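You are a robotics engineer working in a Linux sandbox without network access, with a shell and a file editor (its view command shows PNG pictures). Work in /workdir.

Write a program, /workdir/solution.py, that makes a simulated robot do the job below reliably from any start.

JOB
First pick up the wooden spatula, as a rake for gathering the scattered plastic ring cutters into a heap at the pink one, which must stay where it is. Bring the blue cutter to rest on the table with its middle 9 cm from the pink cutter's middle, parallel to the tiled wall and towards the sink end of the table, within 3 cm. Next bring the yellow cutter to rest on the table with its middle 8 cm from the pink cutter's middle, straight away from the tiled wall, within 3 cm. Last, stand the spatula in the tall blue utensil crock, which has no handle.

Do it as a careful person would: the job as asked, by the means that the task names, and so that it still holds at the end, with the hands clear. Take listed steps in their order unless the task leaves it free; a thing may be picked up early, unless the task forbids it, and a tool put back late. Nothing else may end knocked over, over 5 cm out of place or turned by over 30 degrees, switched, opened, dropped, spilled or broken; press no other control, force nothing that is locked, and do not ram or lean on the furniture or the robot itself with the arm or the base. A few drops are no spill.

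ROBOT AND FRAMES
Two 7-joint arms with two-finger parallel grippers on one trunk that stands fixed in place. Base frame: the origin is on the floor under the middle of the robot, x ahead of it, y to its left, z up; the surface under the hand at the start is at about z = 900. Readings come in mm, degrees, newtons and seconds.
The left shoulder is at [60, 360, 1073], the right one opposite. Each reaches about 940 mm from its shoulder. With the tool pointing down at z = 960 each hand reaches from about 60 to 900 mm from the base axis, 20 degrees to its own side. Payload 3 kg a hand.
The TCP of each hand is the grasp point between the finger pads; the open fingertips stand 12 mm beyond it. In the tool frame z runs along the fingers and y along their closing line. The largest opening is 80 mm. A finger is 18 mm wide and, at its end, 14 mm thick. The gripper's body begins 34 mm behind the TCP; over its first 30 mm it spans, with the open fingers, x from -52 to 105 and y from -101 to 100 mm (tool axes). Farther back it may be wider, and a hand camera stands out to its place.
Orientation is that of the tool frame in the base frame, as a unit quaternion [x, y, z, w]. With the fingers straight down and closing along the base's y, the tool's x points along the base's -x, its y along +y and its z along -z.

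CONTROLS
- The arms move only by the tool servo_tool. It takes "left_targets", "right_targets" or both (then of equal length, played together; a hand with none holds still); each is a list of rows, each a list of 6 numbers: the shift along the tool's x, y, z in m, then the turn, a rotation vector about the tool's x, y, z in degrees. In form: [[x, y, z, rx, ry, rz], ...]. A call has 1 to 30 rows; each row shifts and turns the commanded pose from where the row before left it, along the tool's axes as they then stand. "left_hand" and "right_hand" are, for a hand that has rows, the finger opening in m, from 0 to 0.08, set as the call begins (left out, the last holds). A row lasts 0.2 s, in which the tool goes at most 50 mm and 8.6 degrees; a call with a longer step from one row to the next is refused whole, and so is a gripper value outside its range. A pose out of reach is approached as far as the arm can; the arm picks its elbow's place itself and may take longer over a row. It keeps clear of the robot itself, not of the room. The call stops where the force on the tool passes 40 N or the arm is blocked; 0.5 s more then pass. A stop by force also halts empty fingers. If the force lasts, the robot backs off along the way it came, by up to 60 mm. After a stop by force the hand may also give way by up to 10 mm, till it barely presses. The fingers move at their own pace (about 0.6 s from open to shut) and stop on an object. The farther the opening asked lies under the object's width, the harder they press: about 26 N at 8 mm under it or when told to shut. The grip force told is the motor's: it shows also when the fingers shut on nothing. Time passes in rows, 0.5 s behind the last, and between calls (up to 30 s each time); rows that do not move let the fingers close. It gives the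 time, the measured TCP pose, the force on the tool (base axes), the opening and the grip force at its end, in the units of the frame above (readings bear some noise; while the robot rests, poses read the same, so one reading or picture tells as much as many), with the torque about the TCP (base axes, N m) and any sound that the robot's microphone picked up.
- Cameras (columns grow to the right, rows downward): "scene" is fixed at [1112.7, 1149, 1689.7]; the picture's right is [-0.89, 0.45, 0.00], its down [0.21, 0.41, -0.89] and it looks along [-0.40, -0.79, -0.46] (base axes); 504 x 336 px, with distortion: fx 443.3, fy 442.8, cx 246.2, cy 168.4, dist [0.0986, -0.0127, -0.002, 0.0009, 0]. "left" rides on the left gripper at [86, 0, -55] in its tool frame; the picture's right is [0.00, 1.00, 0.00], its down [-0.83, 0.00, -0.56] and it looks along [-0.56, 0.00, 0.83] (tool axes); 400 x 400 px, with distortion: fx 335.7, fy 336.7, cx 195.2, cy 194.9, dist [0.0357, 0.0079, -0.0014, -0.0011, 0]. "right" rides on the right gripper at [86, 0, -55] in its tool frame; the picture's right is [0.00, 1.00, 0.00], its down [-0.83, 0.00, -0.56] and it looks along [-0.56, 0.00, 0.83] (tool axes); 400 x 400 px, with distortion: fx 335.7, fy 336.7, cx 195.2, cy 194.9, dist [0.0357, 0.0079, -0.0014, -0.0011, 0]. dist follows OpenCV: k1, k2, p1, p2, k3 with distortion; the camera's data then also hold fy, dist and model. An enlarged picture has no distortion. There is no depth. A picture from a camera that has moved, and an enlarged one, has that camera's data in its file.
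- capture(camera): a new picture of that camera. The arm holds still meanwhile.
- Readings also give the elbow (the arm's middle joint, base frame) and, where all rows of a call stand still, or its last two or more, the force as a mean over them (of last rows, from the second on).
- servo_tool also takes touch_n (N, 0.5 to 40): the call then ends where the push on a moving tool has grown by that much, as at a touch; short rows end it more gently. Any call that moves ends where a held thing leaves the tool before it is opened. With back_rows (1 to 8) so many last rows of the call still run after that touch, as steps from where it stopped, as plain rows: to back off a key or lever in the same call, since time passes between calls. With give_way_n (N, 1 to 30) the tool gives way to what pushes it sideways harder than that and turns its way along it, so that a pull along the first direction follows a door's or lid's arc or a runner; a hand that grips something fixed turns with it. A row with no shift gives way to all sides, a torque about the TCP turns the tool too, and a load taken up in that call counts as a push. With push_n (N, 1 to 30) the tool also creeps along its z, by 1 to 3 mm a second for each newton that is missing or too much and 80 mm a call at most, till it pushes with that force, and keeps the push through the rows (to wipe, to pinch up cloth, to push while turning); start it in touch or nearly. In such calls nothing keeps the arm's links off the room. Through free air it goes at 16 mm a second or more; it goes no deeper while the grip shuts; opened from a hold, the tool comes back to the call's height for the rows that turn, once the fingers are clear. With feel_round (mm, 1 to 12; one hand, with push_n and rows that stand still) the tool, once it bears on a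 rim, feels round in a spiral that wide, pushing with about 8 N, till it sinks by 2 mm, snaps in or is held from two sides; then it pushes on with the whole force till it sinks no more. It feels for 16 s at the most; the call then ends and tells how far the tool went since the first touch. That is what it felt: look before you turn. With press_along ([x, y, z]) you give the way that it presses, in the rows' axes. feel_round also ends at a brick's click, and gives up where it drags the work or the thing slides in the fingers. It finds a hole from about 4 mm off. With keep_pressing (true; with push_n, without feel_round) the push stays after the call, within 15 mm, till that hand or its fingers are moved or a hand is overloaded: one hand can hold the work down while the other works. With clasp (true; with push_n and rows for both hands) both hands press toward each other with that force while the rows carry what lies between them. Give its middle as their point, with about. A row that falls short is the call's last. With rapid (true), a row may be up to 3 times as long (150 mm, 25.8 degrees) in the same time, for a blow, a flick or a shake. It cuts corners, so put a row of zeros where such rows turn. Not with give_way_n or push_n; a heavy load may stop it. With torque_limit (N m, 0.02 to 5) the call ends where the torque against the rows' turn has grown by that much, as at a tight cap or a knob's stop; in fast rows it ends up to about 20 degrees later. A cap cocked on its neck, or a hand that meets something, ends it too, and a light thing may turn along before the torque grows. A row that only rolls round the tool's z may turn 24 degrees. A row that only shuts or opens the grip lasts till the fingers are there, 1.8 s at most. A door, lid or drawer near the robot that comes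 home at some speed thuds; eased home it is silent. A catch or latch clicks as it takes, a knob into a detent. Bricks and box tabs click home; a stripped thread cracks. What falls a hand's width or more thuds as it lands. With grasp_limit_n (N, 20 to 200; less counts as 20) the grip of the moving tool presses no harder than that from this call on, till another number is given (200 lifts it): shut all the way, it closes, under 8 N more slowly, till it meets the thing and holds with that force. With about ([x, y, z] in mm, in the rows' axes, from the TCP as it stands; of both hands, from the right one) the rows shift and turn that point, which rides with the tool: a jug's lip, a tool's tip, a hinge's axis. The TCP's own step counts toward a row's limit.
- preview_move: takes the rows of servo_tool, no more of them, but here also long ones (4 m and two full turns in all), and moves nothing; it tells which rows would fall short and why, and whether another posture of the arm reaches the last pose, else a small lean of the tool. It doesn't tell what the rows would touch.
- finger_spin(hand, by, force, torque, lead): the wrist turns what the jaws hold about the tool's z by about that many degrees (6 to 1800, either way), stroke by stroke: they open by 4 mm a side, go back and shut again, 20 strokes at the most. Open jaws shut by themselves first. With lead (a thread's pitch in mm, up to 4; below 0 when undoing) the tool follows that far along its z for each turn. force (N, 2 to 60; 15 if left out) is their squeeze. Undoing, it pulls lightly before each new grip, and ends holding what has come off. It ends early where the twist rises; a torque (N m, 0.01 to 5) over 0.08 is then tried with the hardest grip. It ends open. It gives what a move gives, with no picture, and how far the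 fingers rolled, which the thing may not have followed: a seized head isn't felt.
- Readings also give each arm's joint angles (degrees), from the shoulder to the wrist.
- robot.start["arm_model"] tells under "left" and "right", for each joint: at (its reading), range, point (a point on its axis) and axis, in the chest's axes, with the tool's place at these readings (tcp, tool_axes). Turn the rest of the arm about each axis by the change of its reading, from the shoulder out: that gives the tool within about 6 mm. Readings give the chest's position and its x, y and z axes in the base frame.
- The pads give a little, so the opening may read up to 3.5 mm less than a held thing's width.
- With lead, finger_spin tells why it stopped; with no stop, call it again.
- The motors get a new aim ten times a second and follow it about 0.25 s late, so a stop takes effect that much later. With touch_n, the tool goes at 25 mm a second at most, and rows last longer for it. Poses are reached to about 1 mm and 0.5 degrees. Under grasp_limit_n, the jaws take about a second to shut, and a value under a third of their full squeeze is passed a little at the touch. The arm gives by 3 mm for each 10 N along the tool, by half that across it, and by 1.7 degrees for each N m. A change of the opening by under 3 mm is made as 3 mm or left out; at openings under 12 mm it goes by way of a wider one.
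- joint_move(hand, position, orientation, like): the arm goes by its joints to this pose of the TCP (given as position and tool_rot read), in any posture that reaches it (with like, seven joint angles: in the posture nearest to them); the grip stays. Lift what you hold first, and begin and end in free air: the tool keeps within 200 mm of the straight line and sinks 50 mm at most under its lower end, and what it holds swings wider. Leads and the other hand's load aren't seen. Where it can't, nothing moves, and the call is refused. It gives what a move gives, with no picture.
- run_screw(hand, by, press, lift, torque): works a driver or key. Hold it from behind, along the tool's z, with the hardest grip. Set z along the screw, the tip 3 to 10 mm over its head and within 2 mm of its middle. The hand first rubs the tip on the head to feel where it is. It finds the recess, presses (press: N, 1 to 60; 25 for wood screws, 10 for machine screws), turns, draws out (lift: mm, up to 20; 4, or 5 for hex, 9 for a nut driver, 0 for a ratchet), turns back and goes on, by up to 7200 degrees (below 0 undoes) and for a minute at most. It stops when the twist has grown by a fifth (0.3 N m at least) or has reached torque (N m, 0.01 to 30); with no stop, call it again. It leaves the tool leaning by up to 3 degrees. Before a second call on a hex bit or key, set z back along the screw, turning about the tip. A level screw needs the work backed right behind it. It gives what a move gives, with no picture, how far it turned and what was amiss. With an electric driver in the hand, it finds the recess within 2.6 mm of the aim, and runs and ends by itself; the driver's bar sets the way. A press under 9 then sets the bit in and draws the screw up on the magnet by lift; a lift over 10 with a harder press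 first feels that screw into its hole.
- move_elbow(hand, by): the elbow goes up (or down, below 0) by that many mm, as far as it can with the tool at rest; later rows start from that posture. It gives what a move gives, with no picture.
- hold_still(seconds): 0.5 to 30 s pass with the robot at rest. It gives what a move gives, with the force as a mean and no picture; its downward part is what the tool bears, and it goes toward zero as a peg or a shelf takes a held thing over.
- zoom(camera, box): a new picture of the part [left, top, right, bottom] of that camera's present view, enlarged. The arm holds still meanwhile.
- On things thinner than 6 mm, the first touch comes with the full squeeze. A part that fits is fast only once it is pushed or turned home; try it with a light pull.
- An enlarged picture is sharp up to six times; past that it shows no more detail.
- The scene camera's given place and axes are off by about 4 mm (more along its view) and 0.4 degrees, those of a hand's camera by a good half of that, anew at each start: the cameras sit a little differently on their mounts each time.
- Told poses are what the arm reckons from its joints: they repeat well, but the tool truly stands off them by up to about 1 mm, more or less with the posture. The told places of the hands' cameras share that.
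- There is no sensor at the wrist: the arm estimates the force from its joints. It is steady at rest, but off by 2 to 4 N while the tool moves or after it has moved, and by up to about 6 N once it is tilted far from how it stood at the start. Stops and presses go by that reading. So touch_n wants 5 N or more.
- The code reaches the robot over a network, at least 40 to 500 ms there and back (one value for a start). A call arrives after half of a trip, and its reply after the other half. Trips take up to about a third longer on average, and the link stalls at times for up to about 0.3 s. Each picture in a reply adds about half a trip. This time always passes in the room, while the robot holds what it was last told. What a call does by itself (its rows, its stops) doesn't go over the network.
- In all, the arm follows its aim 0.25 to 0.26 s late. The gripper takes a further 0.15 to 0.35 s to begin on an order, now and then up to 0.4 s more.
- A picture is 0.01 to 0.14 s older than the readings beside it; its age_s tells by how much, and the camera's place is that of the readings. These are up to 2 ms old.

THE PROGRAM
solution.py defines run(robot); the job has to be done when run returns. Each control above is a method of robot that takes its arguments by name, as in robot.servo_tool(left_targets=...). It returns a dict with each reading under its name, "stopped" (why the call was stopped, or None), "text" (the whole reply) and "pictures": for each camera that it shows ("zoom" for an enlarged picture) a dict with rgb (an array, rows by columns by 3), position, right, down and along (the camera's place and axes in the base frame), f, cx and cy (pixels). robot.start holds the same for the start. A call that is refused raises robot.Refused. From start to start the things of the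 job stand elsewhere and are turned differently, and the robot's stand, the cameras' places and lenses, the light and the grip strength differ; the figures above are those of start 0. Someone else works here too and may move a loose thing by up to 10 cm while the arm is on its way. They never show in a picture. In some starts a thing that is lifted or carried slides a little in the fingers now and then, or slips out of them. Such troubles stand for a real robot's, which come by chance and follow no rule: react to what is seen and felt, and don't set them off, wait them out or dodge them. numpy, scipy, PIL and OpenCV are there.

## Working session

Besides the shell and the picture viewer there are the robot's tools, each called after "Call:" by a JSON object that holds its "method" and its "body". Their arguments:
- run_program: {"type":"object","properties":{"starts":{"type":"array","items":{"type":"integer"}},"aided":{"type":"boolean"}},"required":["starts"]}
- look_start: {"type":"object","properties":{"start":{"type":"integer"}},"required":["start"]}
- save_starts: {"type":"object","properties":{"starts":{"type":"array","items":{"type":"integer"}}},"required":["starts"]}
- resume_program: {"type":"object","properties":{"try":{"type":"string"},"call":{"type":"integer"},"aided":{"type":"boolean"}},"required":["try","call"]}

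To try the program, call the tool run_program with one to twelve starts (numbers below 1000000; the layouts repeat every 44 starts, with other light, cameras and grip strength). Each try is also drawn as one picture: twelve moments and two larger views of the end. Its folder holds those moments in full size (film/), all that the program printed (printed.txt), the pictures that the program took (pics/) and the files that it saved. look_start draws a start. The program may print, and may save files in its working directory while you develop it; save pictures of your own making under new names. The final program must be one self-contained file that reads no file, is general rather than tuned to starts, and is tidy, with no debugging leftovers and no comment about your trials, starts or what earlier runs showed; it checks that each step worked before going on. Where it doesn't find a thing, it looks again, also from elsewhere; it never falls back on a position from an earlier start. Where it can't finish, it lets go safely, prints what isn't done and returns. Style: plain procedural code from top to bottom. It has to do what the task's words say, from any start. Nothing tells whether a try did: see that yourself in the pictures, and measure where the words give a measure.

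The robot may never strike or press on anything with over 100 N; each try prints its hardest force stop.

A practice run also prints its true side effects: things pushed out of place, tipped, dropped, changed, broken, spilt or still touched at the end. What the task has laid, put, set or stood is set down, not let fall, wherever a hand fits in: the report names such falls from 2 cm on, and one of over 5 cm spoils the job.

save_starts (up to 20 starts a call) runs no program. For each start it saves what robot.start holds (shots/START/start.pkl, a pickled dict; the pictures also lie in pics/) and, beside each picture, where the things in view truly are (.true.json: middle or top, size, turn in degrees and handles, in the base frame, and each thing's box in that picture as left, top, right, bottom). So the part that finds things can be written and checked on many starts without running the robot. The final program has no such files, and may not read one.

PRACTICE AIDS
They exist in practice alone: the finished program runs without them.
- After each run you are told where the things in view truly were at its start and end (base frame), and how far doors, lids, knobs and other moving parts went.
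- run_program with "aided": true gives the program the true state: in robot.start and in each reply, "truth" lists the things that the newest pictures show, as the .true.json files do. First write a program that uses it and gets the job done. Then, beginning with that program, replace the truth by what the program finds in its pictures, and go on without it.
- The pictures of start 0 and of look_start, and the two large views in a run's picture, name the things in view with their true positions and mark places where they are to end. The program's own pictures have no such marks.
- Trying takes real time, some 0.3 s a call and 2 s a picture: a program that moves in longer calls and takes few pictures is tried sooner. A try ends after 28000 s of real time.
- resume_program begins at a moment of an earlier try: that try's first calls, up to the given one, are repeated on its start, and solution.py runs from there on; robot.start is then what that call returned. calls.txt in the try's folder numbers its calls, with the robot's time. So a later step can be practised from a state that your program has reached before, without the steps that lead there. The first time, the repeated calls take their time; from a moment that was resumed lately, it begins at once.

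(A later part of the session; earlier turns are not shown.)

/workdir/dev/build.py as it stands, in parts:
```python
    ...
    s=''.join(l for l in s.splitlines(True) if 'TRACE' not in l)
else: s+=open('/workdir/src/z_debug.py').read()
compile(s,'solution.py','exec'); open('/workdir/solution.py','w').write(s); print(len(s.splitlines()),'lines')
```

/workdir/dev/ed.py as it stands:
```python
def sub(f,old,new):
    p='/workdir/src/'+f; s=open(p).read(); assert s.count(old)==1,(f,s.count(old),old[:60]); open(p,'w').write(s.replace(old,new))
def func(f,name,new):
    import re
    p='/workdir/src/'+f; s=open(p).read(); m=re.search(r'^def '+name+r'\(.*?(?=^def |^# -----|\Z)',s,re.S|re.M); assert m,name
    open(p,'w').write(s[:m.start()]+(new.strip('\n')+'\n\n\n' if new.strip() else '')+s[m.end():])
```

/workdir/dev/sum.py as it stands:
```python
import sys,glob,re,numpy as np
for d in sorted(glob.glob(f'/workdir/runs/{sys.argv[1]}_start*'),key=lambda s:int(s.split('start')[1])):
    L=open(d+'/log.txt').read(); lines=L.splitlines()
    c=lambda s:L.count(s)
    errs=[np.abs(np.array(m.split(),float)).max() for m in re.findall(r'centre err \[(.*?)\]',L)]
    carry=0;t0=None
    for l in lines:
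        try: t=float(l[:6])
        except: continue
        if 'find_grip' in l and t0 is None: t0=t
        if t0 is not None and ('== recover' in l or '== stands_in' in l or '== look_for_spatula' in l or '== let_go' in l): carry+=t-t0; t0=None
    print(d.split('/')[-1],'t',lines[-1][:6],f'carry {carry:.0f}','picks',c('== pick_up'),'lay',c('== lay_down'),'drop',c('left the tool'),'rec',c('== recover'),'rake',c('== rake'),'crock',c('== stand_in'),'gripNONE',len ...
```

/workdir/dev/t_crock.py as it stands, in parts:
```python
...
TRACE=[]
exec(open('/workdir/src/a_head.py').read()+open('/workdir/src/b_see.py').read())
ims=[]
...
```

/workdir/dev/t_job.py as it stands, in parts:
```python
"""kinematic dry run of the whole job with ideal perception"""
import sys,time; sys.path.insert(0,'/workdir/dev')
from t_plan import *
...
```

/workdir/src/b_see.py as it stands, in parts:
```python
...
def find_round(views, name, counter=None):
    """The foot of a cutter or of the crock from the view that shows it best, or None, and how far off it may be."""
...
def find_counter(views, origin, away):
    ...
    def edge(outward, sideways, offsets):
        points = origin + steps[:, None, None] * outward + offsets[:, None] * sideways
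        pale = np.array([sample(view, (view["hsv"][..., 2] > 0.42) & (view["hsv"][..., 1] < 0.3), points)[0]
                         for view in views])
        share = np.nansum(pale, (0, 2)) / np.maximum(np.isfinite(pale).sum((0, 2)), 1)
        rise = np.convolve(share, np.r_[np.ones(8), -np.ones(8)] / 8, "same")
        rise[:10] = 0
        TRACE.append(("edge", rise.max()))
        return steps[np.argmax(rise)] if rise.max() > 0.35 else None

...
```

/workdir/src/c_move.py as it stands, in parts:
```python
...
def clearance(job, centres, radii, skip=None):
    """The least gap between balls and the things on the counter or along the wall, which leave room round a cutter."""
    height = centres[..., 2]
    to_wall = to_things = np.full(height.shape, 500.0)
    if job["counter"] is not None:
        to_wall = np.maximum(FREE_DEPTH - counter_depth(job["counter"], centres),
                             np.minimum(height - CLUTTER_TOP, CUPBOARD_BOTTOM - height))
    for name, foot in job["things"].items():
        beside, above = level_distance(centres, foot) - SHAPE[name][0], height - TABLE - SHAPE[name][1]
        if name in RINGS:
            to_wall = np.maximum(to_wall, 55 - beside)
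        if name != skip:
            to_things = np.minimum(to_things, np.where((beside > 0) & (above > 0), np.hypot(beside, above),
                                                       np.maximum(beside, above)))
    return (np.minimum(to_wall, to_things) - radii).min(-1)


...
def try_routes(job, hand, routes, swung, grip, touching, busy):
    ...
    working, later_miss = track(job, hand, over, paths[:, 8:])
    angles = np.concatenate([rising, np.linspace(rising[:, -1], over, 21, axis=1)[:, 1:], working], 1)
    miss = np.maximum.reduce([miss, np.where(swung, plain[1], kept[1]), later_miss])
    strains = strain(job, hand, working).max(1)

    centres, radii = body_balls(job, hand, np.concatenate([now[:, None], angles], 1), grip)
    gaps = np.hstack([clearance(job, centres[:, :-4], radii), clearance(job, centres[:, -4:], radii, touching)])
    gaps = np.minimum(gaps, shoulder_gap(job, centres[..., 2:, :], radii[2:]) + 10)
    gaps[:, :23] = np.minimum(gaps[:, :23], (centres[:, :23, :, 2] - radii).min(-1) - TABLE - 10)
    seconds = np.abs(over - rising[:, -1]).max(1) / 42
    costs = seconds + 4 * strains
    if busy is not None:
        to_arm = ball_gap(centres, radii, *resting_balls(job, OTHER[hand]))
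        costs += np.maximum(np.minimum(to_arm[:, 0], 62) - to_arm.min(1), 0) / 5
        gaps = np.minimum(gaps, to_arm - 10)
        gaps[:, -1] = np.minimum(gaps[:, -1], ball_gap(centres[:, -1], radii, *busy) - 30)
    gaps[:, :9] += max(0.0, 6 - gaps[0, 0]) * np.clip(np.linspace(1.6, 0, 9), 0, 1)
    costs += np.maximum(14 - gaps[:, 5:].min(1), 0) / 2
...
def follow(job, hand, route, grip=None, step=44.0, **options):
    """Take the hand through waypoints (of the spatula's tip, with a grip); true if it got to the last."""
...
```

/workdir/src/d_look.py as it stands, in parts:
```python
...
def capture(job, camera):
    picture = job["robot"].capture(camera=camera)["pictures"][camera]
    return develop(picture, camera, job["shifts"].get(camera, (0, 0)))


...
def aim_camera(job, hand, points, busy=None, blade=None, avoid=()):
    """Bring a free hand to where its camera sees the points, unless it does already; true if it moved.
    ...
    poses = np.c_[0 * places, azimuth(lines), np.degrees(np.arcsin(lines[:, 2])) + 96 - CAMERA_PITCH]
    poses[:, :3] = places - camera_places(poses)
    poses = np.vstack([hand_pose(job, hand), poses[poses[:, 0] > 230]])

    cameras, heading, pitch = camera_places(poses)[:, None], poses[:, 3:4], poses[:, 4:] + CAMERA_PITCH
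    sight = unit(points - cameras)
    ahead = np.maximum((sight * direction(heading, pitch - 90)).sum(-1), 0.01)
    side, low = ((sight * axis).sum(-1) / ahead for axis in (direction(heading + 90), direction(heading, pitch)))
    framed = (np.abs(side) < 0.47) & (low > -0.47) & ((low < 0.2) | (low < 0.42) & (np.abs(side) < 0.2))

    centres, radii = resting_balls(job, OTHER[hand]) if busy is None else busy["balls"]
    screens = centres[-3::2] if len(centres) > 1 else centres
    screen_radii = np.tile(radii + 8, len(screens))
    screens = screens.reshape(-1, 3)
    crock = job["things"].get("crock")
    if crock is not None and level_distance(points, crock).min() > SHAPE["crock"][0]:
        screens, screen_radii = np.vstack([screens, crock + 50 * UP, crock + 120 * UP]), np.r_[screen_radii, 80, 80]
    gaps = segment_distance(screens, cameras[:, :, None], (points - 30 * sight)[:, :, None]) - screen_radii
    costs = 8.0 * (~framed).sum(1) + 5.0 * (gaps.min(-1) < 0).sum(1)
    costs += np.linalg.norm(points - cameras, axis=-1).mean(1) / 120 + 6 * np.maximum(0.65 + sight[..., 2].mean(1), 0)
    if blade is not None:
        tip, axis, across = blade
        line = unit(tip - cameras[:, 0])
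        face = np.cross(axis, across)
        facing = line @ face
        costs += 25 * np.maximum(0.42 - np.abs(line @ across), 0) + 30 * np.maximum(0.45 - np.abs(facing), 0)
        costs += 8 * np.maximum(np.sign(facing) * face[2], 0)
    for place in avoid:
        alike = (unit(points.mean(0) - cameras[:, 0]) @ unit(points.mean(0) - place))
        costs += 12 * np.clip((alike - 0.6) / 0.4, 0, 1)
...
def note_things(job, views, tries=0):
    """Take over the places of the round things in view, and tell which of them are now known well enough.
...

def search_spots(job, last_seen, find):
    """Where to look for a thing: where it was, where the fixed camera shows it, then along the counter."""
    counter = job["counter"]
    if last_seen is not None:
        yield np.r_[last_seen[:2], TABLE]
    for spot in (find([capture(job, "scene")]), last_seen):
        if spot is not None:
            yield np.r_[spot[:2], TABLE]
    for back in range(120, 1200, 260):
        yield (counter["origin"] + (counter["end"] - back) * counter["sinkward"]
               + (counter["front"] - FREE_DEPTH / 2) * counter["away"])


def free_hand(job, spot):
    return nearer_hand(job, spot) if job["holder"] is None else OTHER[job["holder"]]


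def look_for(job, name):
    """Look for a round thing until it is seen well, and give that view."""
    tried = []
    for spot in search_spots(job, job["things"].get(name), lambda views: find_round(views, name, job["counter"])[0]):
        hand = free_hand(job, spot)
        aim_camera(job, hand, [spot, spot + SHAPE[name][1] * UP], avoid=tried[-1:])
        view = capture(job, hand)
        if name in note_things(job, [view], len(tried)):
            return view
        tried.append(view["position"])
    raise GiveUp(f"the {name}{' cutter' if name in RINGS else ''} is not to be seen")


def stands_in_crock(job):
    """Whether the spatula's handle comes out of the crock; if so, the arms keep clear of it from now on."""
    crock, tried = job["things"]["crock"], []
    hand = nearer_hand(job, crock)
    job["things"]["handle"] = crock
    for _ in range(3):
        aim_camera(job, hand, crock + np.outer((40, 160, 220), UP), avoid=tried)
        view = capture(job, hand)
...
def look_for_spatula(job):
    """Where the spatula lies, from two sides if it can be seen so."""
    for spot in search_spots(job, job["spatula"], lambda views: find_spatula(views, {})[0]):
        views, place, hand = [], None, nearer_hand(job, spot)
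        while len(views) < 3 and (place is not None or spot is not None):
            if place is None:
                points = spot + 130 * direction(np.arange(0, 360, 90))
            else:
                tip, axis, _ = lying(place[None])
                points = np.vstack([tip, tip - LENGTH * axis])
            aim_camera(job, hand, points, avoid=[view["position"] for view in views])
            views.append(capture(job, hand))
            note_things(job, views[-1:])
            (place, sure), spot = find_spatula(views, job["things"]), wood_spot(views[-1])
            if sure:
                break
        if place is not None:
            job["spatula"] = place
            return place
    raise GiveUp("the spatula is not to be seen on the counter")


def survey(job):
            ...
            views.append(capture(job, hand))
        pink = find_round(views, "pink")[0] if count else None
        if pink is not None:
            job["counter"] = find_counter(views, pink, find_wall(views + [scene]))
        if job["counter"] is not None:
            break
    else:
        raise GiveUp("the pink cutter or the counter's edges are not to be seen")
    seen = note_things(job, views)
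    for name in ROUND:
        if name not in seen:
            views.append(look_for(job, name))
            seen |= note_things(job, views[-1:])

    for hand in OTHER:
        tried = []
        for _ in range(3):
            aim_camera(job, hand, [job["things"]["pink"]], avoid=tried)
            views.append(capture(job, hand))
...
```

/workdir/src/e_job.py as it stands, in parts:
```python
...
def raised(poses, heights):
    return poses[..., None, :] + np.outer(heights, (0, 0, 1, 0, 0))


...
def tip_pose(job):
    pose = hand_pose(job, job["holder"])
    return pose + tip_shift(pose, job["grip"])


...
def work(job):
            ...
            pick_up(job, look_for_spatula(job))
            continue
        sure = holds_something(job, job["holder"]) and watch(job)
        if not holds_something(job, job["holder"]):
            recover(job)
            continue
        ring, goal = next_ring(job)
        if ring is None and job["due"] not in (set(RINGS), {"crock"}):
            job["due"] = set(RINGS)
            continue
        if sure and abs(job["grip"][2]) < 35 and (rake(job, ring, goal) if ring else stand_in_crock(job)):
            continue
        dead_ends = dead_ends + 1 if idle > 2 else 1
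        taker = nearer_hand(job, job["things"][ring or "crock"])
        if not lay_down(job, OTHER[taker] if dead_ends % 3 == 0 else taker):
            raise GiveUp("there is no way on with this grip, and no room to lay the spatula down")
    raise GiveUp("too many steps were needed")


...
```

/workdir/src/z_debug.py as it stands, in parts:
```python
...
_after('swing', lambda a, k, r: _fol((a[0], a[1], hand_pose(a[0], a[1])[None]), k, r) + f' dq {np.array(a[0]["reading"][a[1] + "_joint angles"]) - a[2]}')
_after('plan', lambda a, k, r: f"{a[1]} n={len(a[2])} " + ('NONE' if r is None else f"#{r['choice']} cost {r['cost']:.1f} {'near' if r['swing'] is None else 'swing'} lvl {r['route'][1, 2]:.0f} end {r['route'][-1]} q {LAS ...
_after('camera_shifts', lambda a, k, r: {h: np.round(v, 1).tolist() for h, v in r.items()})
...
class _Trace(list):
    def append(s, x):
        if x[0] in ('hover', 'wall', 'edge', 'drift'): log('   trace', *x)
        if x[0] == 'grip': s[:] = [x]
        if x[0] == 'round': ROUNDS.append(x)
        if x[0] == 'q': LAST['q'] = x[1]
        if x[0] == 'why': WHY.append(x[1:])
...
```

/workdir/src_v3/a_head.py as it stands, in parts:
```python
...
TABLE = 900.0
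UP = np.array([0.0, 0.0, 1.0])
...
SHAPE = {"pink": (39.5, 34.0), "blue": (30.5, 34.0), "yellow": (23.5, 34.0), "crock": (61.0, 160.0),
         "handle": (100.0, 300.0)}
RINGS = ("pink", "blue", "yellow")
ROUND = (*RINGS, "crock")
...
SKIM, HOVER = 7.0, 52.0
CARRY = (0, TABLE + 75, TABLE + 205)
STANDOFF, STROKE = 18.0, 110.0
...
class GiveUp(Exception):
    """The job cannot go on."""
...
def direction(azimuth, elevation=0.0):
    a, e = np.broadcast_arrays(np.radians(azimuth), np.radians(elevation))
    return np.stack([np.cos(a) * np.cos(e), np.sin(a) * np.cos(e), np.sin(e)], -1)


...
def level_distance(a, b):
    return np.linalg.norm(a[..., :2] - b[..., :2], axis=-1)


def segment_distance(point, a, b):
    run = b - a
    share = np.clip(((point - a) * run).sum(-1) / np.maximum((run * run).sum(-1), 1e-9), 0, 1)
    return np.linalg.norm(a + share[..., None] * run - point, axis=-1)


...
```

```bash
cd /workdir && cat > /tmp/e5.py <<'E'
import sys; sys.path.insert(0,'/workdir/dev')
from ed import *
sub('b_see.py','''np.r_[np.ones(8), -np.ones(8)] / 8, "same")''','''np.repeat((0, 1 / 3, -1 / 8), (5, 3, 8)), "same")''')
sub('b_see.py','''rise.max() > 0.35 else''','''rise.max() > 0.33 else''')
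sub('a_head.py','''CARRY = (0, TABLE + 75, TABLE + 205)''','''CARRY = (TABLE + HOVER, TABLE + 90, TABLE + 205)''')
sub('c_move.py','''    gaps[:, :23] = np.minimum(gaps[:, :23], (centres[:, :23, :, 2] - radii).min(-1) - TABLE - 10)
''','''    gaps[:, 3:23] = np.minimum(gaps[:, 3:23], (centres[:, 3:23, :, 2] - radii).min(-1) - TABLE - 26)
''')
sub('c_move.py','''    to_wall = to_things = np.full(height.shape, 500.0)
''','''    to_wall = to_things = np.full(height.shape, 500.0)
    if "crock" not in job["things"]:
        to_things = height - TABLE - SHAPE["crock"][1]
''')
sub('d_look.py','''        screens, screen_radii = np.vstack([screens, crock + 50 * UP, crock + 120 * UP]), np.r_[screen_radii, 80, 80]
    gaps = segment_distance(screens, cameras[:, :, None], (points - 30 * sight)[:, :, None]) - screen_radii
    costs = 8.0 * (~framed).sum(1) + 5.0 * (gaps.min(-1) < 0).sum(1)
''','''        screens, screen_radii = np.vstack([screens, crock + 50 * UP, crock + 120 * UP]), np.r_[screen_radii, 80, 80]
    elif crock is not None:
        costs += np.maximum(210 - level_distance(cameras[:, 0], crock), 0) / 12
    gaps = segment_distance(screens, cameras[:, :, None], (points - 30 * sight)[:, :, None]) - screen_radii
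    costs += 5.0 * (gaps.min(-1) < 0).sum(1)
''')
sub('d_look.py','''(low < 0.42) & (np.abs(side) < 0.2))
''','''(low < 0.42) & (np.abs(side) < 0.2))
    costs = 8.0 * (~framed).sum(1)
''')
func('d_look.py','search_spots','''
def search_spots(job, last_seen, find):
    """Where to look for a thing, and how widely: where it was, where the fixed camera shows it, along the counter."""
    counter = job["counter"]
    if last_seen is not None:
        yield np.r_[last_seen[:2], TABLE], 0
    for spot, spread in ((find([capture(job, "scene")]), 30), (last_seen, 130)):
        if spot is not None:
            yield np.r_[spot[:2], TABLE], spread
    for back in range(150, 1200, 250):
        for depth in (140, 380):
            yield (counter["origin"] + (counter["end"] - back) * counter["sinkward"]
                   + (counter["front"] - depth) * counter["away"]), 170


def around(spot, spread):
    return spot + spread * direction(np.arange(0, 360, 90 if spread else 360))
''')
func('d_look.py','look_for','''
def look_for(job, name):
    """Look for a round thing until it is seen well, and give that view."""
    def find(views):
        return find_round(views, name, job["counter"])[0]

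    tried = []
    for spot, spread in search_spots(job, job["things"].get(name), find):
        for _ in range(2):
            hand = free_hand(job, spot)
            aim_camera(job, hand, [*around(spot, spread), spot + SHAPE[name][1] * UP], avoid=tried[-1:])
            view = capture(job, hand)
            if name in note_things(job, [view], len(tried)):
                return view
            tried.append(view["position"])
            spot, spread = find([view]), 0
            if spot is None:
                break
    raise GiveUp(f"the {name}{' cutter' if name in RINGS else ''} is not to be seen")
''')
sub('d_look.py','''    for spot in search_spots(job, job["spatula"],''','''    for spot, spread in search_spots(job, job["spatula"],''')
sub('d_look.py','''points = spot + 130 * direction(np.arange(0, 360, 90))''','''points = around(spot, max(spread, 130))''')
sub('d_look.py','''    seen = note_things(job, views)
    for name in ROUND:
        if name not in seen:''','''    note_things(job, [scene])
    seen = note_things(job, views)
    for name in reversed(ROUND):
        if name not in seen:''')
sub('e_job.py','''            job["due"] = set(RINGS)
            continue
''','''            job["due"], tip = set(RINGS), tip_pose(job)
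            follow(job, job["holder"], raised(tip, [max(TABLE + HOVER - tip[2], 0)]), job["grip"])
            continue
''')
sub('z_debug.py','''LAST['q'][-1]''','''LAST['q']''')
E
python3 /tmp/e5.py && python3 dev/build.py && sed -i 's/^G\[.set_fingers.\]/G["look_for"]=lambda j,n:None; &/' dev/t_job.py && (python3 dev/t_job.py 0 1 2 3 4 5 6 7 8 9 & python3 dev/t_job.py 10 11 12 13 14 15 16 17 18 19; wait)
```

```text
1507 lines
0 ok {'rR': 25, 'rC': 19, 't': 79, 'carry': 63, 'fail': 0, 'push': 7, 'swing': 12, 'pick': 1, 'gap': 73} 8s
10 ok {'rR': 18, 'rC': 14, 't': 81, 'carry': 65, 'fail': 0, 'push': 8, 'swing': 11, 'pick': 1, 'gap': 40} 9s
1 ok {'rR': 26, 'rC': 21, 't': 81, 'carry': 64, 'fail': 0, 'push': 8, 'swing': 12, 'pick': 1, 'gap': 76} 7s
11 ok {'rR': 7, 'rC': 12, 't': 89, 'carry': 71, 'fail': 0, 'push': 9, 'swing': 13, 'pick': 1, 'gap': 54} 9s
2 ok {'rR': 24, 'rC': 27, 't': 71, 'carry': 55, 'fail': 0, 'push': 7, 'swing': 9, 'pick': 1, 'gap': 81} 9s
12 ok {'rR': 11, 'rC': 13, 't': 74, 'carry': 56, 'fail': 0, 'push': 9, 'swing': 10, 'pick': 1, 'gap': 66} 6s
3 ok {'rR': 12, 'rC': 28, 't': 81, 'carry': 65, 'fail': 0, 'push': 9, 'swing': 12, 'pick': 1, 'gap': 84} 8s
13 ok {'rR': 66, 'rC': 13, 't': 99, 'carry': 81, 'fail': 0, 'push': 12, 'swing': 14, 'pick': 1, 'gap': 71} 10s
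4 ok {'rR': 62, 'rC': 18, 't': 81, 'carry': 61, 'fail': 0, 'push': 7, 'swing': 12, 'pick': 1, 'gap': 46} 6s
14 ok {'rR': 25, 'rC': 29, 't': 86, 'carry': 69, 'fail': 0, 'push': 11, 'swing': 15, 'pick': 1, 'gap': 47} 7s
5 ok {'rR': 5, 'rC': 13, 't': 82, 'carry': 67, 'fail': 0, 'push': 7, 'swing': 12, 'pick': 1, 'gap': 94} 6s
15 ok {'rR': 19, 'rC': 51, 't': 97, 'carry': 81, 'fail': 0, 'push': 9, 'swing': 14, 'pick': 1, 'gap': 53} 8s
6 ok {'rR': 71, 'rC': 6, 't': 79, 'carry': 65, 'fail': 0, 'push': 8, 'swing': 12, 'pick': 1, 'gap': 73} 7s
7 ok {'rR': 8, 'rC': 4, 't': 83, 'carry': 67, 'fail': 0, 'push': 7, 'swing': 13, 'pick': 1, 'gap': 67} 7s
16 ok {'rR': 75, 'rC': 18, 't': 95, 'carry': 80, 'fail': 0, 'push': 11, 'swing': 13, 'pick': 1, 'gap': 84} 9s
8 ok {'rR': 78, 'rC': 12, 't': 112, 'carry': 94, 'fail': 0, 'push': 11, 'swing': 15, 'pick': 1, 'gap': 37} 10s
17 ok {'rR': 49, 'rC': 3, 't': 108, 'carry': 76, 'fail': 0, 'push': 7, 'swing': 18, 'pick': 2, 'gap': 43} 11s
9 ok {'rR': 26, 'rC': 23, 't': 81, 'carry': 64, 'fail': 0, 'push': 8, 'swing': 11, 'pick': 1, 'gap': 65} 6s
18 ok {'rR': 87, 'rC': 13, 't': 129, 'carry': 99, 'fail': 0, 'push': 10, 'swing': 19, 'pick': 2, 'gap': 54} 14s
19 ok {'rR': 17, 'rC': 18, 't': 85, 'carry': 69, 'fail': 0, 'push': 7, 'swing': 14, 'pick': 1, 'gap': 47} 8s
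```

Call:
{"method": "run_program", "body": {"starts": [139,137,61,183,105,90,91,94,103,104,106,88], "aided": true}}

```text
start 139: the program ran to its end; ended at 242 s after 132 calls; force stops 0; side effects: none; picture: runs/025_start139/film.png
truly, at the start (base frame, mm): wooden spatula middle [423.0, -17.0, 906.0], turned 79.0 degrees; round dough cutter middle [395.0, -241.0, 917.0], turned 158.0 degrees; table right end top [790.0, -310.0, 900.0], turned -90.0 degrees; small dough cutter middle [522.0, -392.0, 917.0], turned -112.0 degrees; table front strip top [345.0, 350.0, 900.0], turned -90.0 degrees; utensil crock middle [292.0, 399.0, 980.0], turned 49.0 degrees; large dough cutter middle [531.0, -190.0, 917.0], turned -90.0 degrees; dough round middle [584.0, 236.0, 905.0]; dough scrap middle [552.0, 255.0, 904.0]
truly, at the end (base frame, mm): wooden spatula middle [322.0, 370.0, 1044.0], turned 137.0 degrees; round dough cutter middle [527.0, -276.0, 917.0], turned 155.0 degrees; table right end top [790.0, -310.0, 900.0], turned -90.0 degrees; small dough cutter middle [446.0, -195.0, 917.0], turned -98.0 degrees; table front strip top [345.0, 350.0, 900.0], turned -90.0 degrees; utensil crock middle [292.0, 399.0, 980.0], turned 49.0 degrees
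truly, parts that move: kettle switch turns from 0 (shut) to 14 (open) degrees: 0 at the start, 0 to 0 on the way, 0 at the end; kettle lid turns from 0 (shut) to 82 (open) degrees: -0 at the start, -0 to -0 on the way, -0 at the end
Done: the pink cutter is 2 mm from its place.
Done: the blue cutter is 8 mm from its place.
Done: the yellow cutter is 6 mm from its place.
Done: the spatula stands in the crock.
clock 242.0

start 137: the program ran to its end; ended at 192 s after 105 calls; force stops 1, the hardest at 40 N; side effects: none; picture: runs/025_start137/film.png
truly, at the start (base frame, mm): wooden spatula middle [391.0, 54.0, 906.0], turned 11.0 degrees; round dough cutter middle [386.0, -291.0, 917.0], turned -71.0 degrees; table right end top [840.0, -260.0, 900.0], turned -90.0 degrees; small dough cutter middle [614.0, -317.0, 917.0], turned -78.0 degrees; table front strip top [395.0, 400.0, 900.0], turned -90.0 degrees; utensil crock middle [353.0, 498.0, 980.0], turned 113.0 degrees; dough round middle [634.0, 286.0, 905.0]; dough scrap middle [603.0, 305.0, 904.0]
truly, at the end (base frame, mm): wooden spatula middle [375.0, 465.0, 1043.0], turned 123.0 degrees; round dough cutter middle [548.0, -175.0, 917.0], turned -79.0 degrees; table right end top [840.0, -260.0, 900.0], turned -90.0 degrees; small dough cutter middle [468.0, -82.0, 917.0], turned -52.0 degrees; table front strip top [395.0, 400.0, 900.0], turned -90.0 degrees; utensil crock middle [353.0, 498.0, 980.0], turned 113.0 degrees
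truly, parts that move: kettle switch turns from 0 (shut) to 14 (open) degrees: 0 at the start, 0 to 0 on the way, 0 at the end; right table cupboard door turns from 0 (shut) to 108 (open) degrees: 0 at the start, 0 to 0 on the way, 0 at the end; kettle lid turns from 0 (shut) to 82 (open) degrees: -0 at the start, -0 to -0 on the way, -0 at the end
Done: the pink cutter is 2 mm from its place.
Done: the blue cutter is 8 mm from its place.
Done: the yellow cutter is 8 mm from its place.
Done: the spatula stands in the crock.
clock 191.5

start 61: the program ran to its end; ended at 236 s after 122 calls; force stops 1, the hardest at 40 N; side effects: none; picture: runs/025_start61/film.png
truly, at the start (base frame, mm): wooden spatula middle [373.0, 106.0, 906.0], turned 62.0 degrees; round dough cutter middle [378.0, -190.0, 917.0], turned -95.0 degrees; table right end top [840.0, -60.0, 900.0], turned -90.0 degrees; small dough cutter middle [637.0, -305.0, 917.0], turned -21.0 degrees; utensil crock middle [365.0, 474.0, 980.0], turned 127.0 degrees; large dough cutter middle [579.0, -138.0, 917.0], turned -90.0 degrees; sponge middle [865.0, -270.0, 916.0]; mug middle [860.0, -135.0, 947.0], turned -150.0 degrees
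truly, at the end (base frame, mm): wooden spatula middle [386.0, 442.0, 1040.0], turned 122.0 degrees; round dough cutter middle [576.0, -226.0, 917.0], turned -91.0 degrees; table right end top [840.0, -60.0, 900.0], turned -90.0 degrees; small dough cutter middle [504.0, -137.0, 917.0], turned -10.0 degrees; table front strip top [395.0, 600.0, 900.0], turned -90.0 degrees; utensil crock middle [365.0, 474.0, 980.0], turned 127.0 degrees
truly, parts that move: kettle switch turns from 0 (shut) to 14 (open) degrees: 0 at the start, 0 to 0 on the way, 0 at the end; kettle lid turns from 0 (shut) to 82 (open) degrees: -0 at the start, -0 to -0 on the way, -0 at the end
Done: the pink cutter is 5 mm from its place.
Done: the blue cutter is 5 mm from its place.
Done: the yellow cutter is 8 mm from its place.
Done: the spatula stands in the crock.
clock 235.7

start 183: the program ran to its end; ended at 243 s after 141 calls; force stops 1, the hardest at 40 N; side effects: none; picture: runs/025_start183/film.png
truly, at the start (base frame, mm): wooden spatula middle [423.0, -17.0, 906.0], turned 79.0 degrees; round dough cutter middle [395.0, -241.0, 917.0], turned 158.0 degrees; table right end top [790.0, -310.0, 900.0], turned -90.0 degrees; small dough cutter middle [522.0, -392.0, 917.0], turned -112.0 degrees; table front strip top [345.0, 350.0, 900.0], turned -90.0 degrees; utensil crock middle [292.0, 399.0, 980.0], turned 49.0 degrees; dough round middle [584.0, 236.0, 905.0]; dough scrap middle [553.0, 255.0, 904.0]; large dough cutter middle [531.0, -190.0, 917.0], turned -90.0 degrees; dough round middle [574.0, 296.0, 906.0]
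truly, at the end (base frame, mm): wooden spatula middle [320.0, 370.0, 1043.0], turned 137.0 degrees; round dough cutter middle [524.0, -280.0, 917.0], turned 152.0 degrees; table right end top [790.0, -310.0, 900.0], turned -90.0 degrees; small dough cutter middle [451.0, -195.0, 917.0], turned -110.0 degrees; table front strip top [345.0, 350.0, 900.0], turned -90.0 degrees; utensil crock middle [292.0, 399.0, 980.0], turned 49.0 degrees
truly, parts that move: kettle switch turns from 0 (shut) to 14 (open) degrees: 0 at the start, 0 to 0 on the way, 0 at the end; kettle lid turns from 0 (shut) to 82 (open) degrees: -0 at the start, -0 to -0 on the way, -0 at the end
Done: the pink cutter is 3 mm from its place.
Done: the blue cutter is 7 mm from its place.
Done: the yellow cutter is 7 mm from its place.
Done: the spatula stands in the crock.
clock 243.2

start 105: the program ran to its end; ended at 232 s after 112 calls; force stops 0; side effects: none; picture: runs/025_start105/film.png
truly, at the start (base frame, mm): wooden spatula middle [373.0, 106.0, 906.0], turned 62.0 degrees; round dough cutter middle [378.0, -190.0, 917.0], turned -95.0 degrees; table right end top [840.0, -60.0, 900.0], turned -90.0 degrees; small dough cutter middle [637.0, -305.0, 917.0], turned -21.0 degrees; utensil crock middle [365.0, 474.0, 980.0], turned 127.0 degrees; large dough cutter middle [579.0, -138.0, 917.0], turned -90.0 degrees
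truly, at the end (base frame, mm): wooden spatula middle [386.0, 437.0, 1045.0], turned 123.0 degrees; round dough cutter middle [577.0, -230.0, 917.0], turned -92.0 degrees; table right end top [840.0, -60.0, 900.0], turned -90.0 degrees; small dough cutter middle [494.0, -141.0, 917.0], turned -6.0 degrees; utensil crock middle [365.0, 474.0, 980.0], turned 127.0 degrees
truly, parts that move: kettle switch turns from 0 (shut) to 14 (open) degrees: 0 at the start, 0 to 0 on the way, 0 at the end; kettle lid turns from 0 (shut) to 82 (open) degrees: -0 at the start, -0 to -0 on the way, -0 at the end; pan cupboard door turns from 0 (shut) to 108 (open) degrees: 0 at the start, 0 to 0 on the way, 0 at the end
Done: the pink cutter is 4 mm from its place.
Done: the blue cutter is 2 mm from its place.
Done: the yellow cutter is 2 mm from its place.
Done: the spatula stands in the crock.
clock 232.2

start 90: the program ran to its end; ended at 214 s after 121 calls; force stops 0; side effects: none; picture: runs/025_start90/film.png
truly, at the start (base frame, mm): wooden spatula middle [655.0, 245.0, 906.0], turned -135.0 degrees; round dough cutter middle [528.0, -52.0, 917.0], turned -36.0 degrees; table right end top [870.0, -247.0, 900.0], turned -135.0 degrees; small dough cutter middle [571.0, -214.0, 917.0], turned 131.0 degrees; utensil crock middle [773.0, 169.0, 980.0], turned -37.0 degrees
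truly, at the end (base frame, mm): wooden spatula middle [765.0, 214.0, 1050.0], turned -76.0 degrees; round dough cutter middle [637.0, -57.0, 917.0], turned -39.0 degrees; table right end top [870.0, -247.0, 900.0], turned -135.0 degrees; small dough cutter middle [644.0, 62.0, 917.0], turned 120.0 degrees; utensil crock middle [773.0, 169.0, 980.0], turned -37.0 degrees
truly, parts that move: kettle lid turns from 0 (shut) to 82 (open) degrees: -0 at the start, -0 to -0 on the way, -0 at the end; right table cupboard door turns from 0 (shut) to 108 (open) degrees: 0 at the start, 0 to 0 on the way, 0 at the end
Done: the pink cutter is 1 mm from its place.
Done: the blue cutter is 3 mm from its place.
Done: the yellow cutter is 2 mm from its place.
Done: the spatula stands in the crock.
clock 214.3

start 91: the program ran to its end; ended at 235 s after 125 calls; force stops 0; side effects: none; picture: runs/025_start91/film.png
truly, at the start (base frame, mm): wooden spatula middle [626.0, 185.0, 906.0], turned 84.0 degrees; round dough cutter middle [443.0, -40.0, 917.0], turned -146.0 degrees; table right end top [834.0, -283.0, 900.0], turned -135.0 degrees; small dough cutter middle [618.0, -287.0, 917.0], turned -131.0 degrees; table front strip top [986.0, 499.0, 900.0], turned -135.0 degrees; utensil crock middle [955.0, 566.0, 980.0], turned -29.0 degrees
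truly, at the end (base frame, mm): wooden spatula middle [933.0, 530.0, 1045.0], turned 61.0 degrees; round dough cutter middle [678.0, -15.0, 917.0], turned -145.0 degrees; table right end top [834.0, -283.0, 900.0], turned -135.0 degrees; small dough cutter middle [682.0, 102.0, 917.0], turned -119.0 degrees; table front strip top [986.0, 499.0, 900.0], turned -135.0 degrees; utensil crock middle [955.0, 566.0, 980.0], turned -29.0 degrees
truly, parts that move: kettle lid turns from 0 (shut) to 82 (open) degrees: -0 at the start, -0 to -0 on the way, -0 at the end
Done: the pink cutter is 2 mm from its place.
Done: the blue cutter is 2 mm from its place.
Done: the yellow cutter is 6 mm from its place.
Done: the spatula stands in the crock.
clock 235.2

start 94: the program ran to its end; ended at 383 s after 231 calls; force stops 0; side effects: none; picture: runs/025_start94/film.png
truly, at the start (base frame, mm): wooden spatula middle [620.0, 62.0, 906.0], turned 126.0 degrees; round dough cutter middle [415.0, -93.0, 917.0], turned 41.0 degrees; table right end top [834.0, -283.0, 900.0], turned -135.0 degrees; small dough cutter middle [564.0, -378.0, 917.0], turned 56.0 degrees; utensil crock middle [829.0, 243.0, 980.0], turned 137.0 degrees; sponge middle [704.0, -449.0, 916.0]; kettle lid middle [918.0, -518.0, 1115.0], turned to -0.0 degrees (shut 0.0, open 82.0); mug middle [795.0, -350.0, 947.0], turned 165.0 degrees; large dough cutter middle [583.0, -100.0, 917.0], turned -135.0 degrees
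truly, at the end (base frame, mm): wooden spatula middle [790.0, 222.0, 1048.0], turned 29.0 degrees; round dough cutter middle [514.0, -164.0, 917.0], turned 50.0 degrees; table right end top [834.0, -283.0, 900.0], turned -135.0 degrees; small dough cutter middle [519.0, -45.0, 917.0], turned 70.0 degrees; utensil crock middle [829.0, 243.0, 980.0], turned 137.0 degrees
truly, parts that move: kettle lid turns from 0 (shut) to 82 (open) degrees: -0 at the start, -0 to -0 on the way, -0 at the end; pan cupboard door turns from 0 (shut) to 108 (open) degrees: 0 at the start, 0 to 0 on the way, 0 at the end; kettle switch turns from 0 (shut) to 14 (open) degrees: 0 at the start, 0 to 0 on the way, 0 at the end; right table cupboard door turns from 0 (shut) to 108 (open) degrees: 0 at the start, 0 to 0 on the way, 0 at the end
Done: the pink cutter is 4 mm from its place.
Done: the blue cutter is 4 mm from its place.
Done: the yellow cutter is 6 mm from its place.
Done: the spatula stands in the crock.
clock 383.0

start 103: the program ran to its end; ended at 228 s after 131 calls; force stops 0; side effects: none; picture: runs/025_start103/film.png
truly, at the start (base frame, mm): wooden spatula middle [663.0, 218.0, 906.0], turned 136.0 degrees; round dough cutter middle [495.0, 79.0, 917.0], turned -151.0 degrees; table right end top [834.0, -283.0, 900.0], turned -135.0 degrees; small dough cutter middle [488.0, -191.0, 917.0], turned 114.0 degrees; table front strip top [986.0, 499.0, 900.0], turned -135.0 degrees; utensil crock middle [902.0, 506.0, 980.0], turned -28.0 degrees
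truly, at the end (base frame, mm): wooden spatula middle [860.0, 518.0, 1048.0], turned -15.0 degrees; round dough cutter middle [696.0, -51.0, 917.0], turned -142.0 degrees; table right end top [834.0, -283.0, 900.0], turned -135.0 degrees; small dough cutter middle [703.0, 68.0, 917.0], turned 110.0 degrees; table front strip top [986.0, 499.0, 900.0], turned -135.0 degrees; utensil crock middle [902.0, 506.0, 980.0], turned -28.0 degrees
truly, parts that move: kettle switch turns from 0 (shut) to 14 (open) degrees: 0 at the start, 0 to 0 on the way, 0 at the end; kettle lid turns from 0 (shut) to 82 (open) degrees: -0 at the start, -0 to -0 on the way, -0 at the end
Done: the pink cutter is 3 mm from its place.
Done: the blue cutter is 7 mm from its place.
Done: the yellow cutter is 4 mm from its place.
Done: the spatula stands in the crock.
clock 228.3

start 104: the program ran to its end; ended at 264 s after 147 calls; force stops 0; side effects: none; picture: runs/025_start104/film.png
truly, at the start (base frame, mm): wooden spatula middle [705.0, 247.0, 906.0], turned -174.0 degrees; round dough cutter middle [507.0, 73.0, 917.0], turned -57.0 degrees; table right end top [870.0, -247.0, 900.0], turned -135.0 degrees; small dough cutter middle [571.0, -225.0, 917.0], turned -124.0 degrees; utensil crock middle [866.0, 424.0, 980.0], turned 12.0 degrees
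truly, at the end (base frame, mm): wooden spatula middle [861.0, 384.0, 1042.0], turned 74.0 degrees; round dough cutter middle [668.0, -69.0, 917.0], turned -62.0 degrees; table right end top [870.0, -247.0, 900.0], turned -135.0 degrees; small dough cutter middle [671.0, 51.0, 917.0], turned -133.0 degrees; utensil crock middle [866.0, 424.0, 980.0], turned 12.0 degrees
truly, parts that move: kettle switch turns from 0 (shut) to 14 (open) degrees: 0 at the start, 0 to 0 on the way, 0 at the end; kettle lid turns from 0 (shut) to 82 (open) degrees: -0 at the start, -0 to -0 on the way, -0 at the end
Done: the pink cutter is 6 mm from its place.
Done: the blue cutter is 3 mm from its place.
Done: the yellow cutter is 6 mm from its place.
Done: the spatula stands in the crock.
clock 263.6

start 106: the program ran to its end; ended at 175 s after 89 calls; force stops 0; side effects: none; picture: runs/025_start106/film.png
truly, at the start (base frame, mm): wooden spatula middle [552.0, 141.0, 906.0], turned -135.0 degrees; round dough cutter middle [506.0, -63.0, 917.0], turned -55.0 degrees; table right end top [834.0, -283.0, 900.0], turned -135.0 degrees; small dough cutter middle [593.0, -378.0, 917.0], turned 36.0 degrees; table front strip top [986.0, 499.0, 900.0], turned -135.0 degrees; utensil crock middle [696.0, 82.0, 980.0], turned 176.0 degrees; large dough cutter middle [615.0, -144.0, 917.0], turned -135.0 degrees; sponge middle [704.0, -449.0, 916.0]
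truly, at the end (base frame, mm): wooden spatula middle [427.0, -47.0, 906.0], turned -52.0 degrees; round dough cutter middle [550.0, -201.0, 917.0], turned -43.0 degrees; table right end top [834.0, -283.0, 900.0], turned -135.0 degrees; small dough cutter middle [593.0, -378.0, 917.0], turned 36.0 degrees; utensil crock middle [696.0, 82.0, 980.0], turned 176.0 degrees
truly, parts that move: kettle switch turns from 0 (shut) to 14 (open) degrees: 0 at the start, 0 to 0 on the way, 0 at the end; kettle lid turns from 0 (shut) to 82 (open) degrees: -0 at the start, -0 to -0 on the way, -0 at the end; pan cupboard door turns from 0 (shut) to 108 (open) degrees: 0 at the start, 0 to 0 on the way, 0 at the end
Stopped: there is no way on with this grip, and no room to lay the spatula down.
Done: the pink cutter is 2 mm from its place.
Done: the blue cutter is 6 mm from its place.
Not done: the yellow cutter is 293 mm from its place.
Not done: the spatula does not stand in the crock.
clock 175.1

start 88: the program ran to its end; ended at 255 s after 137 calls; force stops 0; side effects: none; picture: runs/025_start88/film.png
truly, at the start (base frame, mm): wooden spatula middle [528.0, 63.0, 906.0], turned -155.0 degrees; round dough cutter middle [322.0, -50.0, 917.0], turned 57.0 degrees; table right end top [834.0, -283.0, 900.0], turned -135.0 degrees; small dough cutter middle [436.0, -267.0, 917.0], turned -50.0 degrees; table front strip top [986.0, 499.0, 900.0], turned -135.0 degrees; utensil crock middle [767.0, 375.0, 980.0], turned -50.0 degrees; large dough cutter middle [593.0, -107.0, 917.0], turned -135.0 degrees
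truly, at the end (base frame, mm): wooden spatula middle [787.0, 348.0, 1036.0], turned 121.0 degrees; round dough cutter middle [521.0, -167.0, 917.0], turned 64.0 degrees; table right end top [834.0, -283.0, 900.0], turned -135.0 degrees; small dough cutter middle [537.0, -49.0, 917.0], turned -53.0 degrees; table front strip top [986.0, 499.0, 900.0], turned -135.0 degrees; utensil crock middle [767.0, 375.0, 980.0], turned -50.0 degrees
truly, parts that move: kettle switch turns from 0 (shut) to 14 (open) degrees: 0 at the start, 0 to 0 on the way, 0 at the end; pan cupboard door turns from 0 (shut) to 108 (open) degrees: 0 at the start, 0 to 0 on the way, 0 at the end; kettle lid turns from 0 (shut) to 82 (open) degrees: -0 at the start, -0 to -0 on the way, -0 at the end
Done: the pink cutter is 4 mm from its place.
Done: the blue cutter is 9 mm from its place.
Done: the yellow cutter is 4 mm from its place.
Done: the spatula stands in the crock.
clock 254.8
```

```bash
cd /workdir && python3 dev/sum.py 025; for s in 137 61 183; do grep -n -B3 -A2 "limit" runs/025_start$s/log.txt | cut -c1-290; echo; done; python3 dev/tl.py 025_start106 38 | cut -c1-420; grep -n "NONE" runs/025_start106/log.txt | cut -c1-200
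```

```text
025_start61 t  235.7 carry 152 picks 1 lay 0 drop 0 rec 0 rake 15 crock 2 gripNONE 0 planNONE 0 FAIL 0 err [2. 7.] 
025_start88 t  254.8 carry 168 picks 1 lay 0 drop 0 rec 0 rake 15 crock 2 gripNONE 1 planNONE 0 FAIL 0 err [2. 8.] 
025_start90 t  214.3 carry 124 picks 2 lay 0 drop 1 rec 0 rake 10 crock 2 gripNONE 0 planNONE 0 FAIL 0 err [2. 9.] 
025_start91 t  235.2 carry 154 picks 1 lay 0 drop 0 rec 0 rake 13 crock 2 gripNONE 1 planNONE 0 FAIL 0 err [2. 6.] 
025_start94 t  383.0 carry 243 picks 4 lay 2 drop 1 rec 1 rake 15 crock 5 gripNONE 7 planNONE 2 FAIL 1 err [4. 8.] 
025_start103 t  228.3 carry 152 picks 1 lay 0 drop 0 rec 0 rake 18 crock 2 gripNONE 1 planNONE 0 FAIL 0 err [5. 9.] 
025_start104 t  263.6 carry 159 picks 2 lay 0 drop 1 rec 0 rake 14 crock 2 gripNONE 1 planNONE 0 FAIL 0 err [3. 8.] 
025_start105 t  232.2 carry 148 picks 1 lay 0 drop 0 rec 0 rake 11 crock 2 gripNONE 1 planNONE 0 FAIL 0 err [2. 8.] 
025_start106 t  175.1 carry 90 picks 1 lay 4 drop 0 rec 0 rake 8 crock 0 gripNONE 7 planNONE 5 FAIL 0 err [3. 4.] 
025_start137 t  191.5 carry 109 picks 1 lay 0 drop 0 rec 0 rake 12 crock 2 gripNONE 0 planNONE 0 FAIL 0 err [2. 5.] 
025_start139 t  242.0 carry 150 picks 1 lay 0 drop 0 rec 0 rake 11 crock 2 gripNONE 1 planNONE 0 FAIL 0 err [2. 3.] 
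025_start183 t  243.2 carry 157 picks 1 lay 0 drop 0 rec 0 rake 12 crock 2 gripNONE 11 planNONE 0 FAIL 1 err [2. 8.] 
69-  58.7    capture left call 32
70-  58.7    capture right call 33
71-  58.7    trace hover [ 0.  2. -0.  1.] 0.6762629817067138
72:  61.7    follow 0.00s right FAIL to [ 294.   33.  912. -169.  -40.] at [ 294.   33.  915. -169.  -40.] q [ 31.  -2.  31. 150. -82.  29. -54.] F [-1. -2.  3.] w 48.0 touch stopped in row 9 (right hand): the force on the tool passed its limit  
73-  62.5    follow 0.00s right ok to [ 294.   33.  916. -169.  -40.] at [ 294.   33.  915. -169.  -40.] q [ 31.  -2.  31. 150. -83.  29. -54.] F [ 0. -2.  2.] w 48.0   
74-  65.7    follow 0.00s right ok to [ 294.   33.  991. -169.  -40.] at [ 294.   33.  991. -169.  -40.] q [ 35. -16.  28. 153. -59.  28. -76.] F [ 2. -2.  1.] w 11.2   

64-  61.9    capture left call 30
65-  61.9    capture right call 31
66-  61.9    trace hover [ 0.  1.  0. -1.] 0.7801416612969705
67:  65.8    follow 0.01s right FAIL to [ 326.   19.  911. -118.  -15.] at [ 326.   18.  915. -119.  -15.] q [  64.   -2.   -9.  154.    6.   13. -192.] F [-2. -4.  4.] w 48.1 touch stopped in row 9 (right hand): the force on the tool passed its limit  
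68-  66.8    follow 0.00s right ok to [ 326.   18.  915. -119.  -15.] at [ 326.   18.  916. -119.  -15.] q [  64.   -2.   -9.  154.    6.   13. -192.] F [-2. -4.  4.] w 48.1   
69-  70.3    follow 0.00s right ok to [ 326.   18.  990. -119.  -15.] at [ 327.   19.  991. -119.  -15.] q [  62.  -13.   -8.  152.    0.   27. -188.] F [-0. -1.  3.] w 11.5   

73-  65.4    capture left call 34
74-  65.4    capture right call 35
75-  65.4    trace hover [-1.  0.  0. -0.] 0.6611015772719468
76:  68.6    follow 0.01s right FAIL to [409. -92. 912. 259. -40.] at [ 408.  -92.  915. -100.  -40.] q [ 18.  -5.  18. 154.  91.  28.  53.] F [-1. -0.  2.] w 47.9 touch stopped in row 9 (right hand): the force on the tool passed its limit  
77-  69.4    follow 0.00s right ok to [ 408.  -92.  916. -100.  -40.] at [ 408.  -92.  915. -100.  -40.] q [ 18.  -5.  18. 154.  91.  28.  53.] F [-1. -0.  2.] w 47.9   
78-  72.5    follow 0.00s right ok to [ 408.  -92.  991. -100.  -40.] at [ 408.  -92.  990. -100.  -40.] q [ 17. -18.  18. 156.  75.  34.  73.] F [ 1. -1. -0.] w 11.4   

~r[381 -380 1350 -0 -0] S[552., 139., -135., 0] 
39 look_for_spatula Pl6 ~l[533 146 1204 -21 -15] S[552., 140., -135., 0] 
44 pick_up [552 140 -135 0] Pr26 Pl21 ~l[254 483 1277 -58 31] ~r[507 95 1021 45 -30] R[508 96 957 45 -30] R[508 96 912 45 -30] R[508 96 916 45 -30] R[509 96 990 45 -30] G[78 62 -8] 
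66 rake blue at [507 -64] off 151 Pr11 Pl24 ~l[284 118 1258 -32 20] R[450 37 990 45 -30] ~r[534 53 1038 77 0] R[518 -14 952 77 -0] G[85 60 -1] 
78 rake blue at [507 -65] off 150 Pr6 R[532 -21 952 60 12] R[532 -21 907 60 12] R[505 -68 907 60 12] G![82 60 0] Pl20 G![80 60 1] Pl25 ~l[557 570 1204 -92 44] G[77 60 1] 
94 rake blue at [486 -103] off 124 Pr8 R[486 -106 907 75 12] G[79 59 6] Pl15 ~l[294 31 1171 -22 28] G![80 60 2] 
104 rake blue at [475 -150] off 96 Pr6 Pl34 L[279 19 1340 -33 9] R[485 -107 952 75 11] ~r[441 -68 1001 53 -1] G![85 59 6] Pl26 G![82 59 3] Pl38 G![84 59 6] Pl43 ~l[392 368 1196 -84 41] G[79 61 5] Pl11 ~l[589 -7 1156 -128 19] G[79 56 13] 
127 rake blue at [476 -151] off 98 Pr3 R[402 -122 952 52 -4] R[402 -122 907 52 -4] R[462 -168 907 52 -4] G![79 54 13] Pl15 ~l[265 192 1272 -52 28] G[83 61 -0] 
140 rake blue at [540 -185] off 28 Pr3 Pl21 ~l[663 7 1166 -140 24] R[458 -174 952 52 -4] ~r[482 -76 1001 -243 -1] G[88 61 -6] 
148 rake blue at [536 -188] off 28 Pr0 R[506 -148 952 -233 -1] R[506 -148 907 -233 -1] R[525 -173 907 -233 -1] G[88 60 -8] 
156 rake yellow at [592 -379] off 293 PrNONE 
156 lay_down right PrNONE 
156 let_go 
156 lay_down right PrNONE 
156 lay_down right PrNONE 
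156 lay_down right PrNONE R[478 -112 951 -232 -1] R[477 -112 1071 -233 -1] 
162 park left Pl4 ~l[382 480 1350 -0 0] 
169 park right Pr4 ~r[381 -480 1350 0 0]
90:  85.4    find_grip 0.04s NONE [82. 60.  0.] blade 0.54 all 0.66
94:  87.5    find_grip 0.03s NONE [80. 60.  1.] blade 0.53 all 0.67
112: 104.0    find_grip 0.04s NONE [80. 60.  2.] blade 0.52 all 0.63
122: 110.2    find_grip 0.03s NONE [85. 59.  6.] blade 0.40 all 0.58
126: 112.3    find_grip 0.04s NONE [82. 59.  3.] blade 0.38 all 0.59
130: 114.3    find_grip 0.03s NONE [84. 59.  6.] blade 0.40 all 0.59
150: 134.2    find_grip 0.04s NONE [79. 54. 13.] blade 0.08 all 0.42
177: 155.8    plan 0.10s right n=48 NONE why [[15, 0, 1, 0]]
179: 155.8    plan 0.10s right n=38 NONE why [[15, 9, 15, 0]]
182: 155.8    plan 0.10s right n=38 NONE why [[15, 9, 15, 0]]
184: 155.8    plan 0.10s right n=38 NONE why [[15, 9, 15, 0]]
186: 155.8    plan 0.12s right n=38 NONE why [[15, 9, 15, 0]]
```

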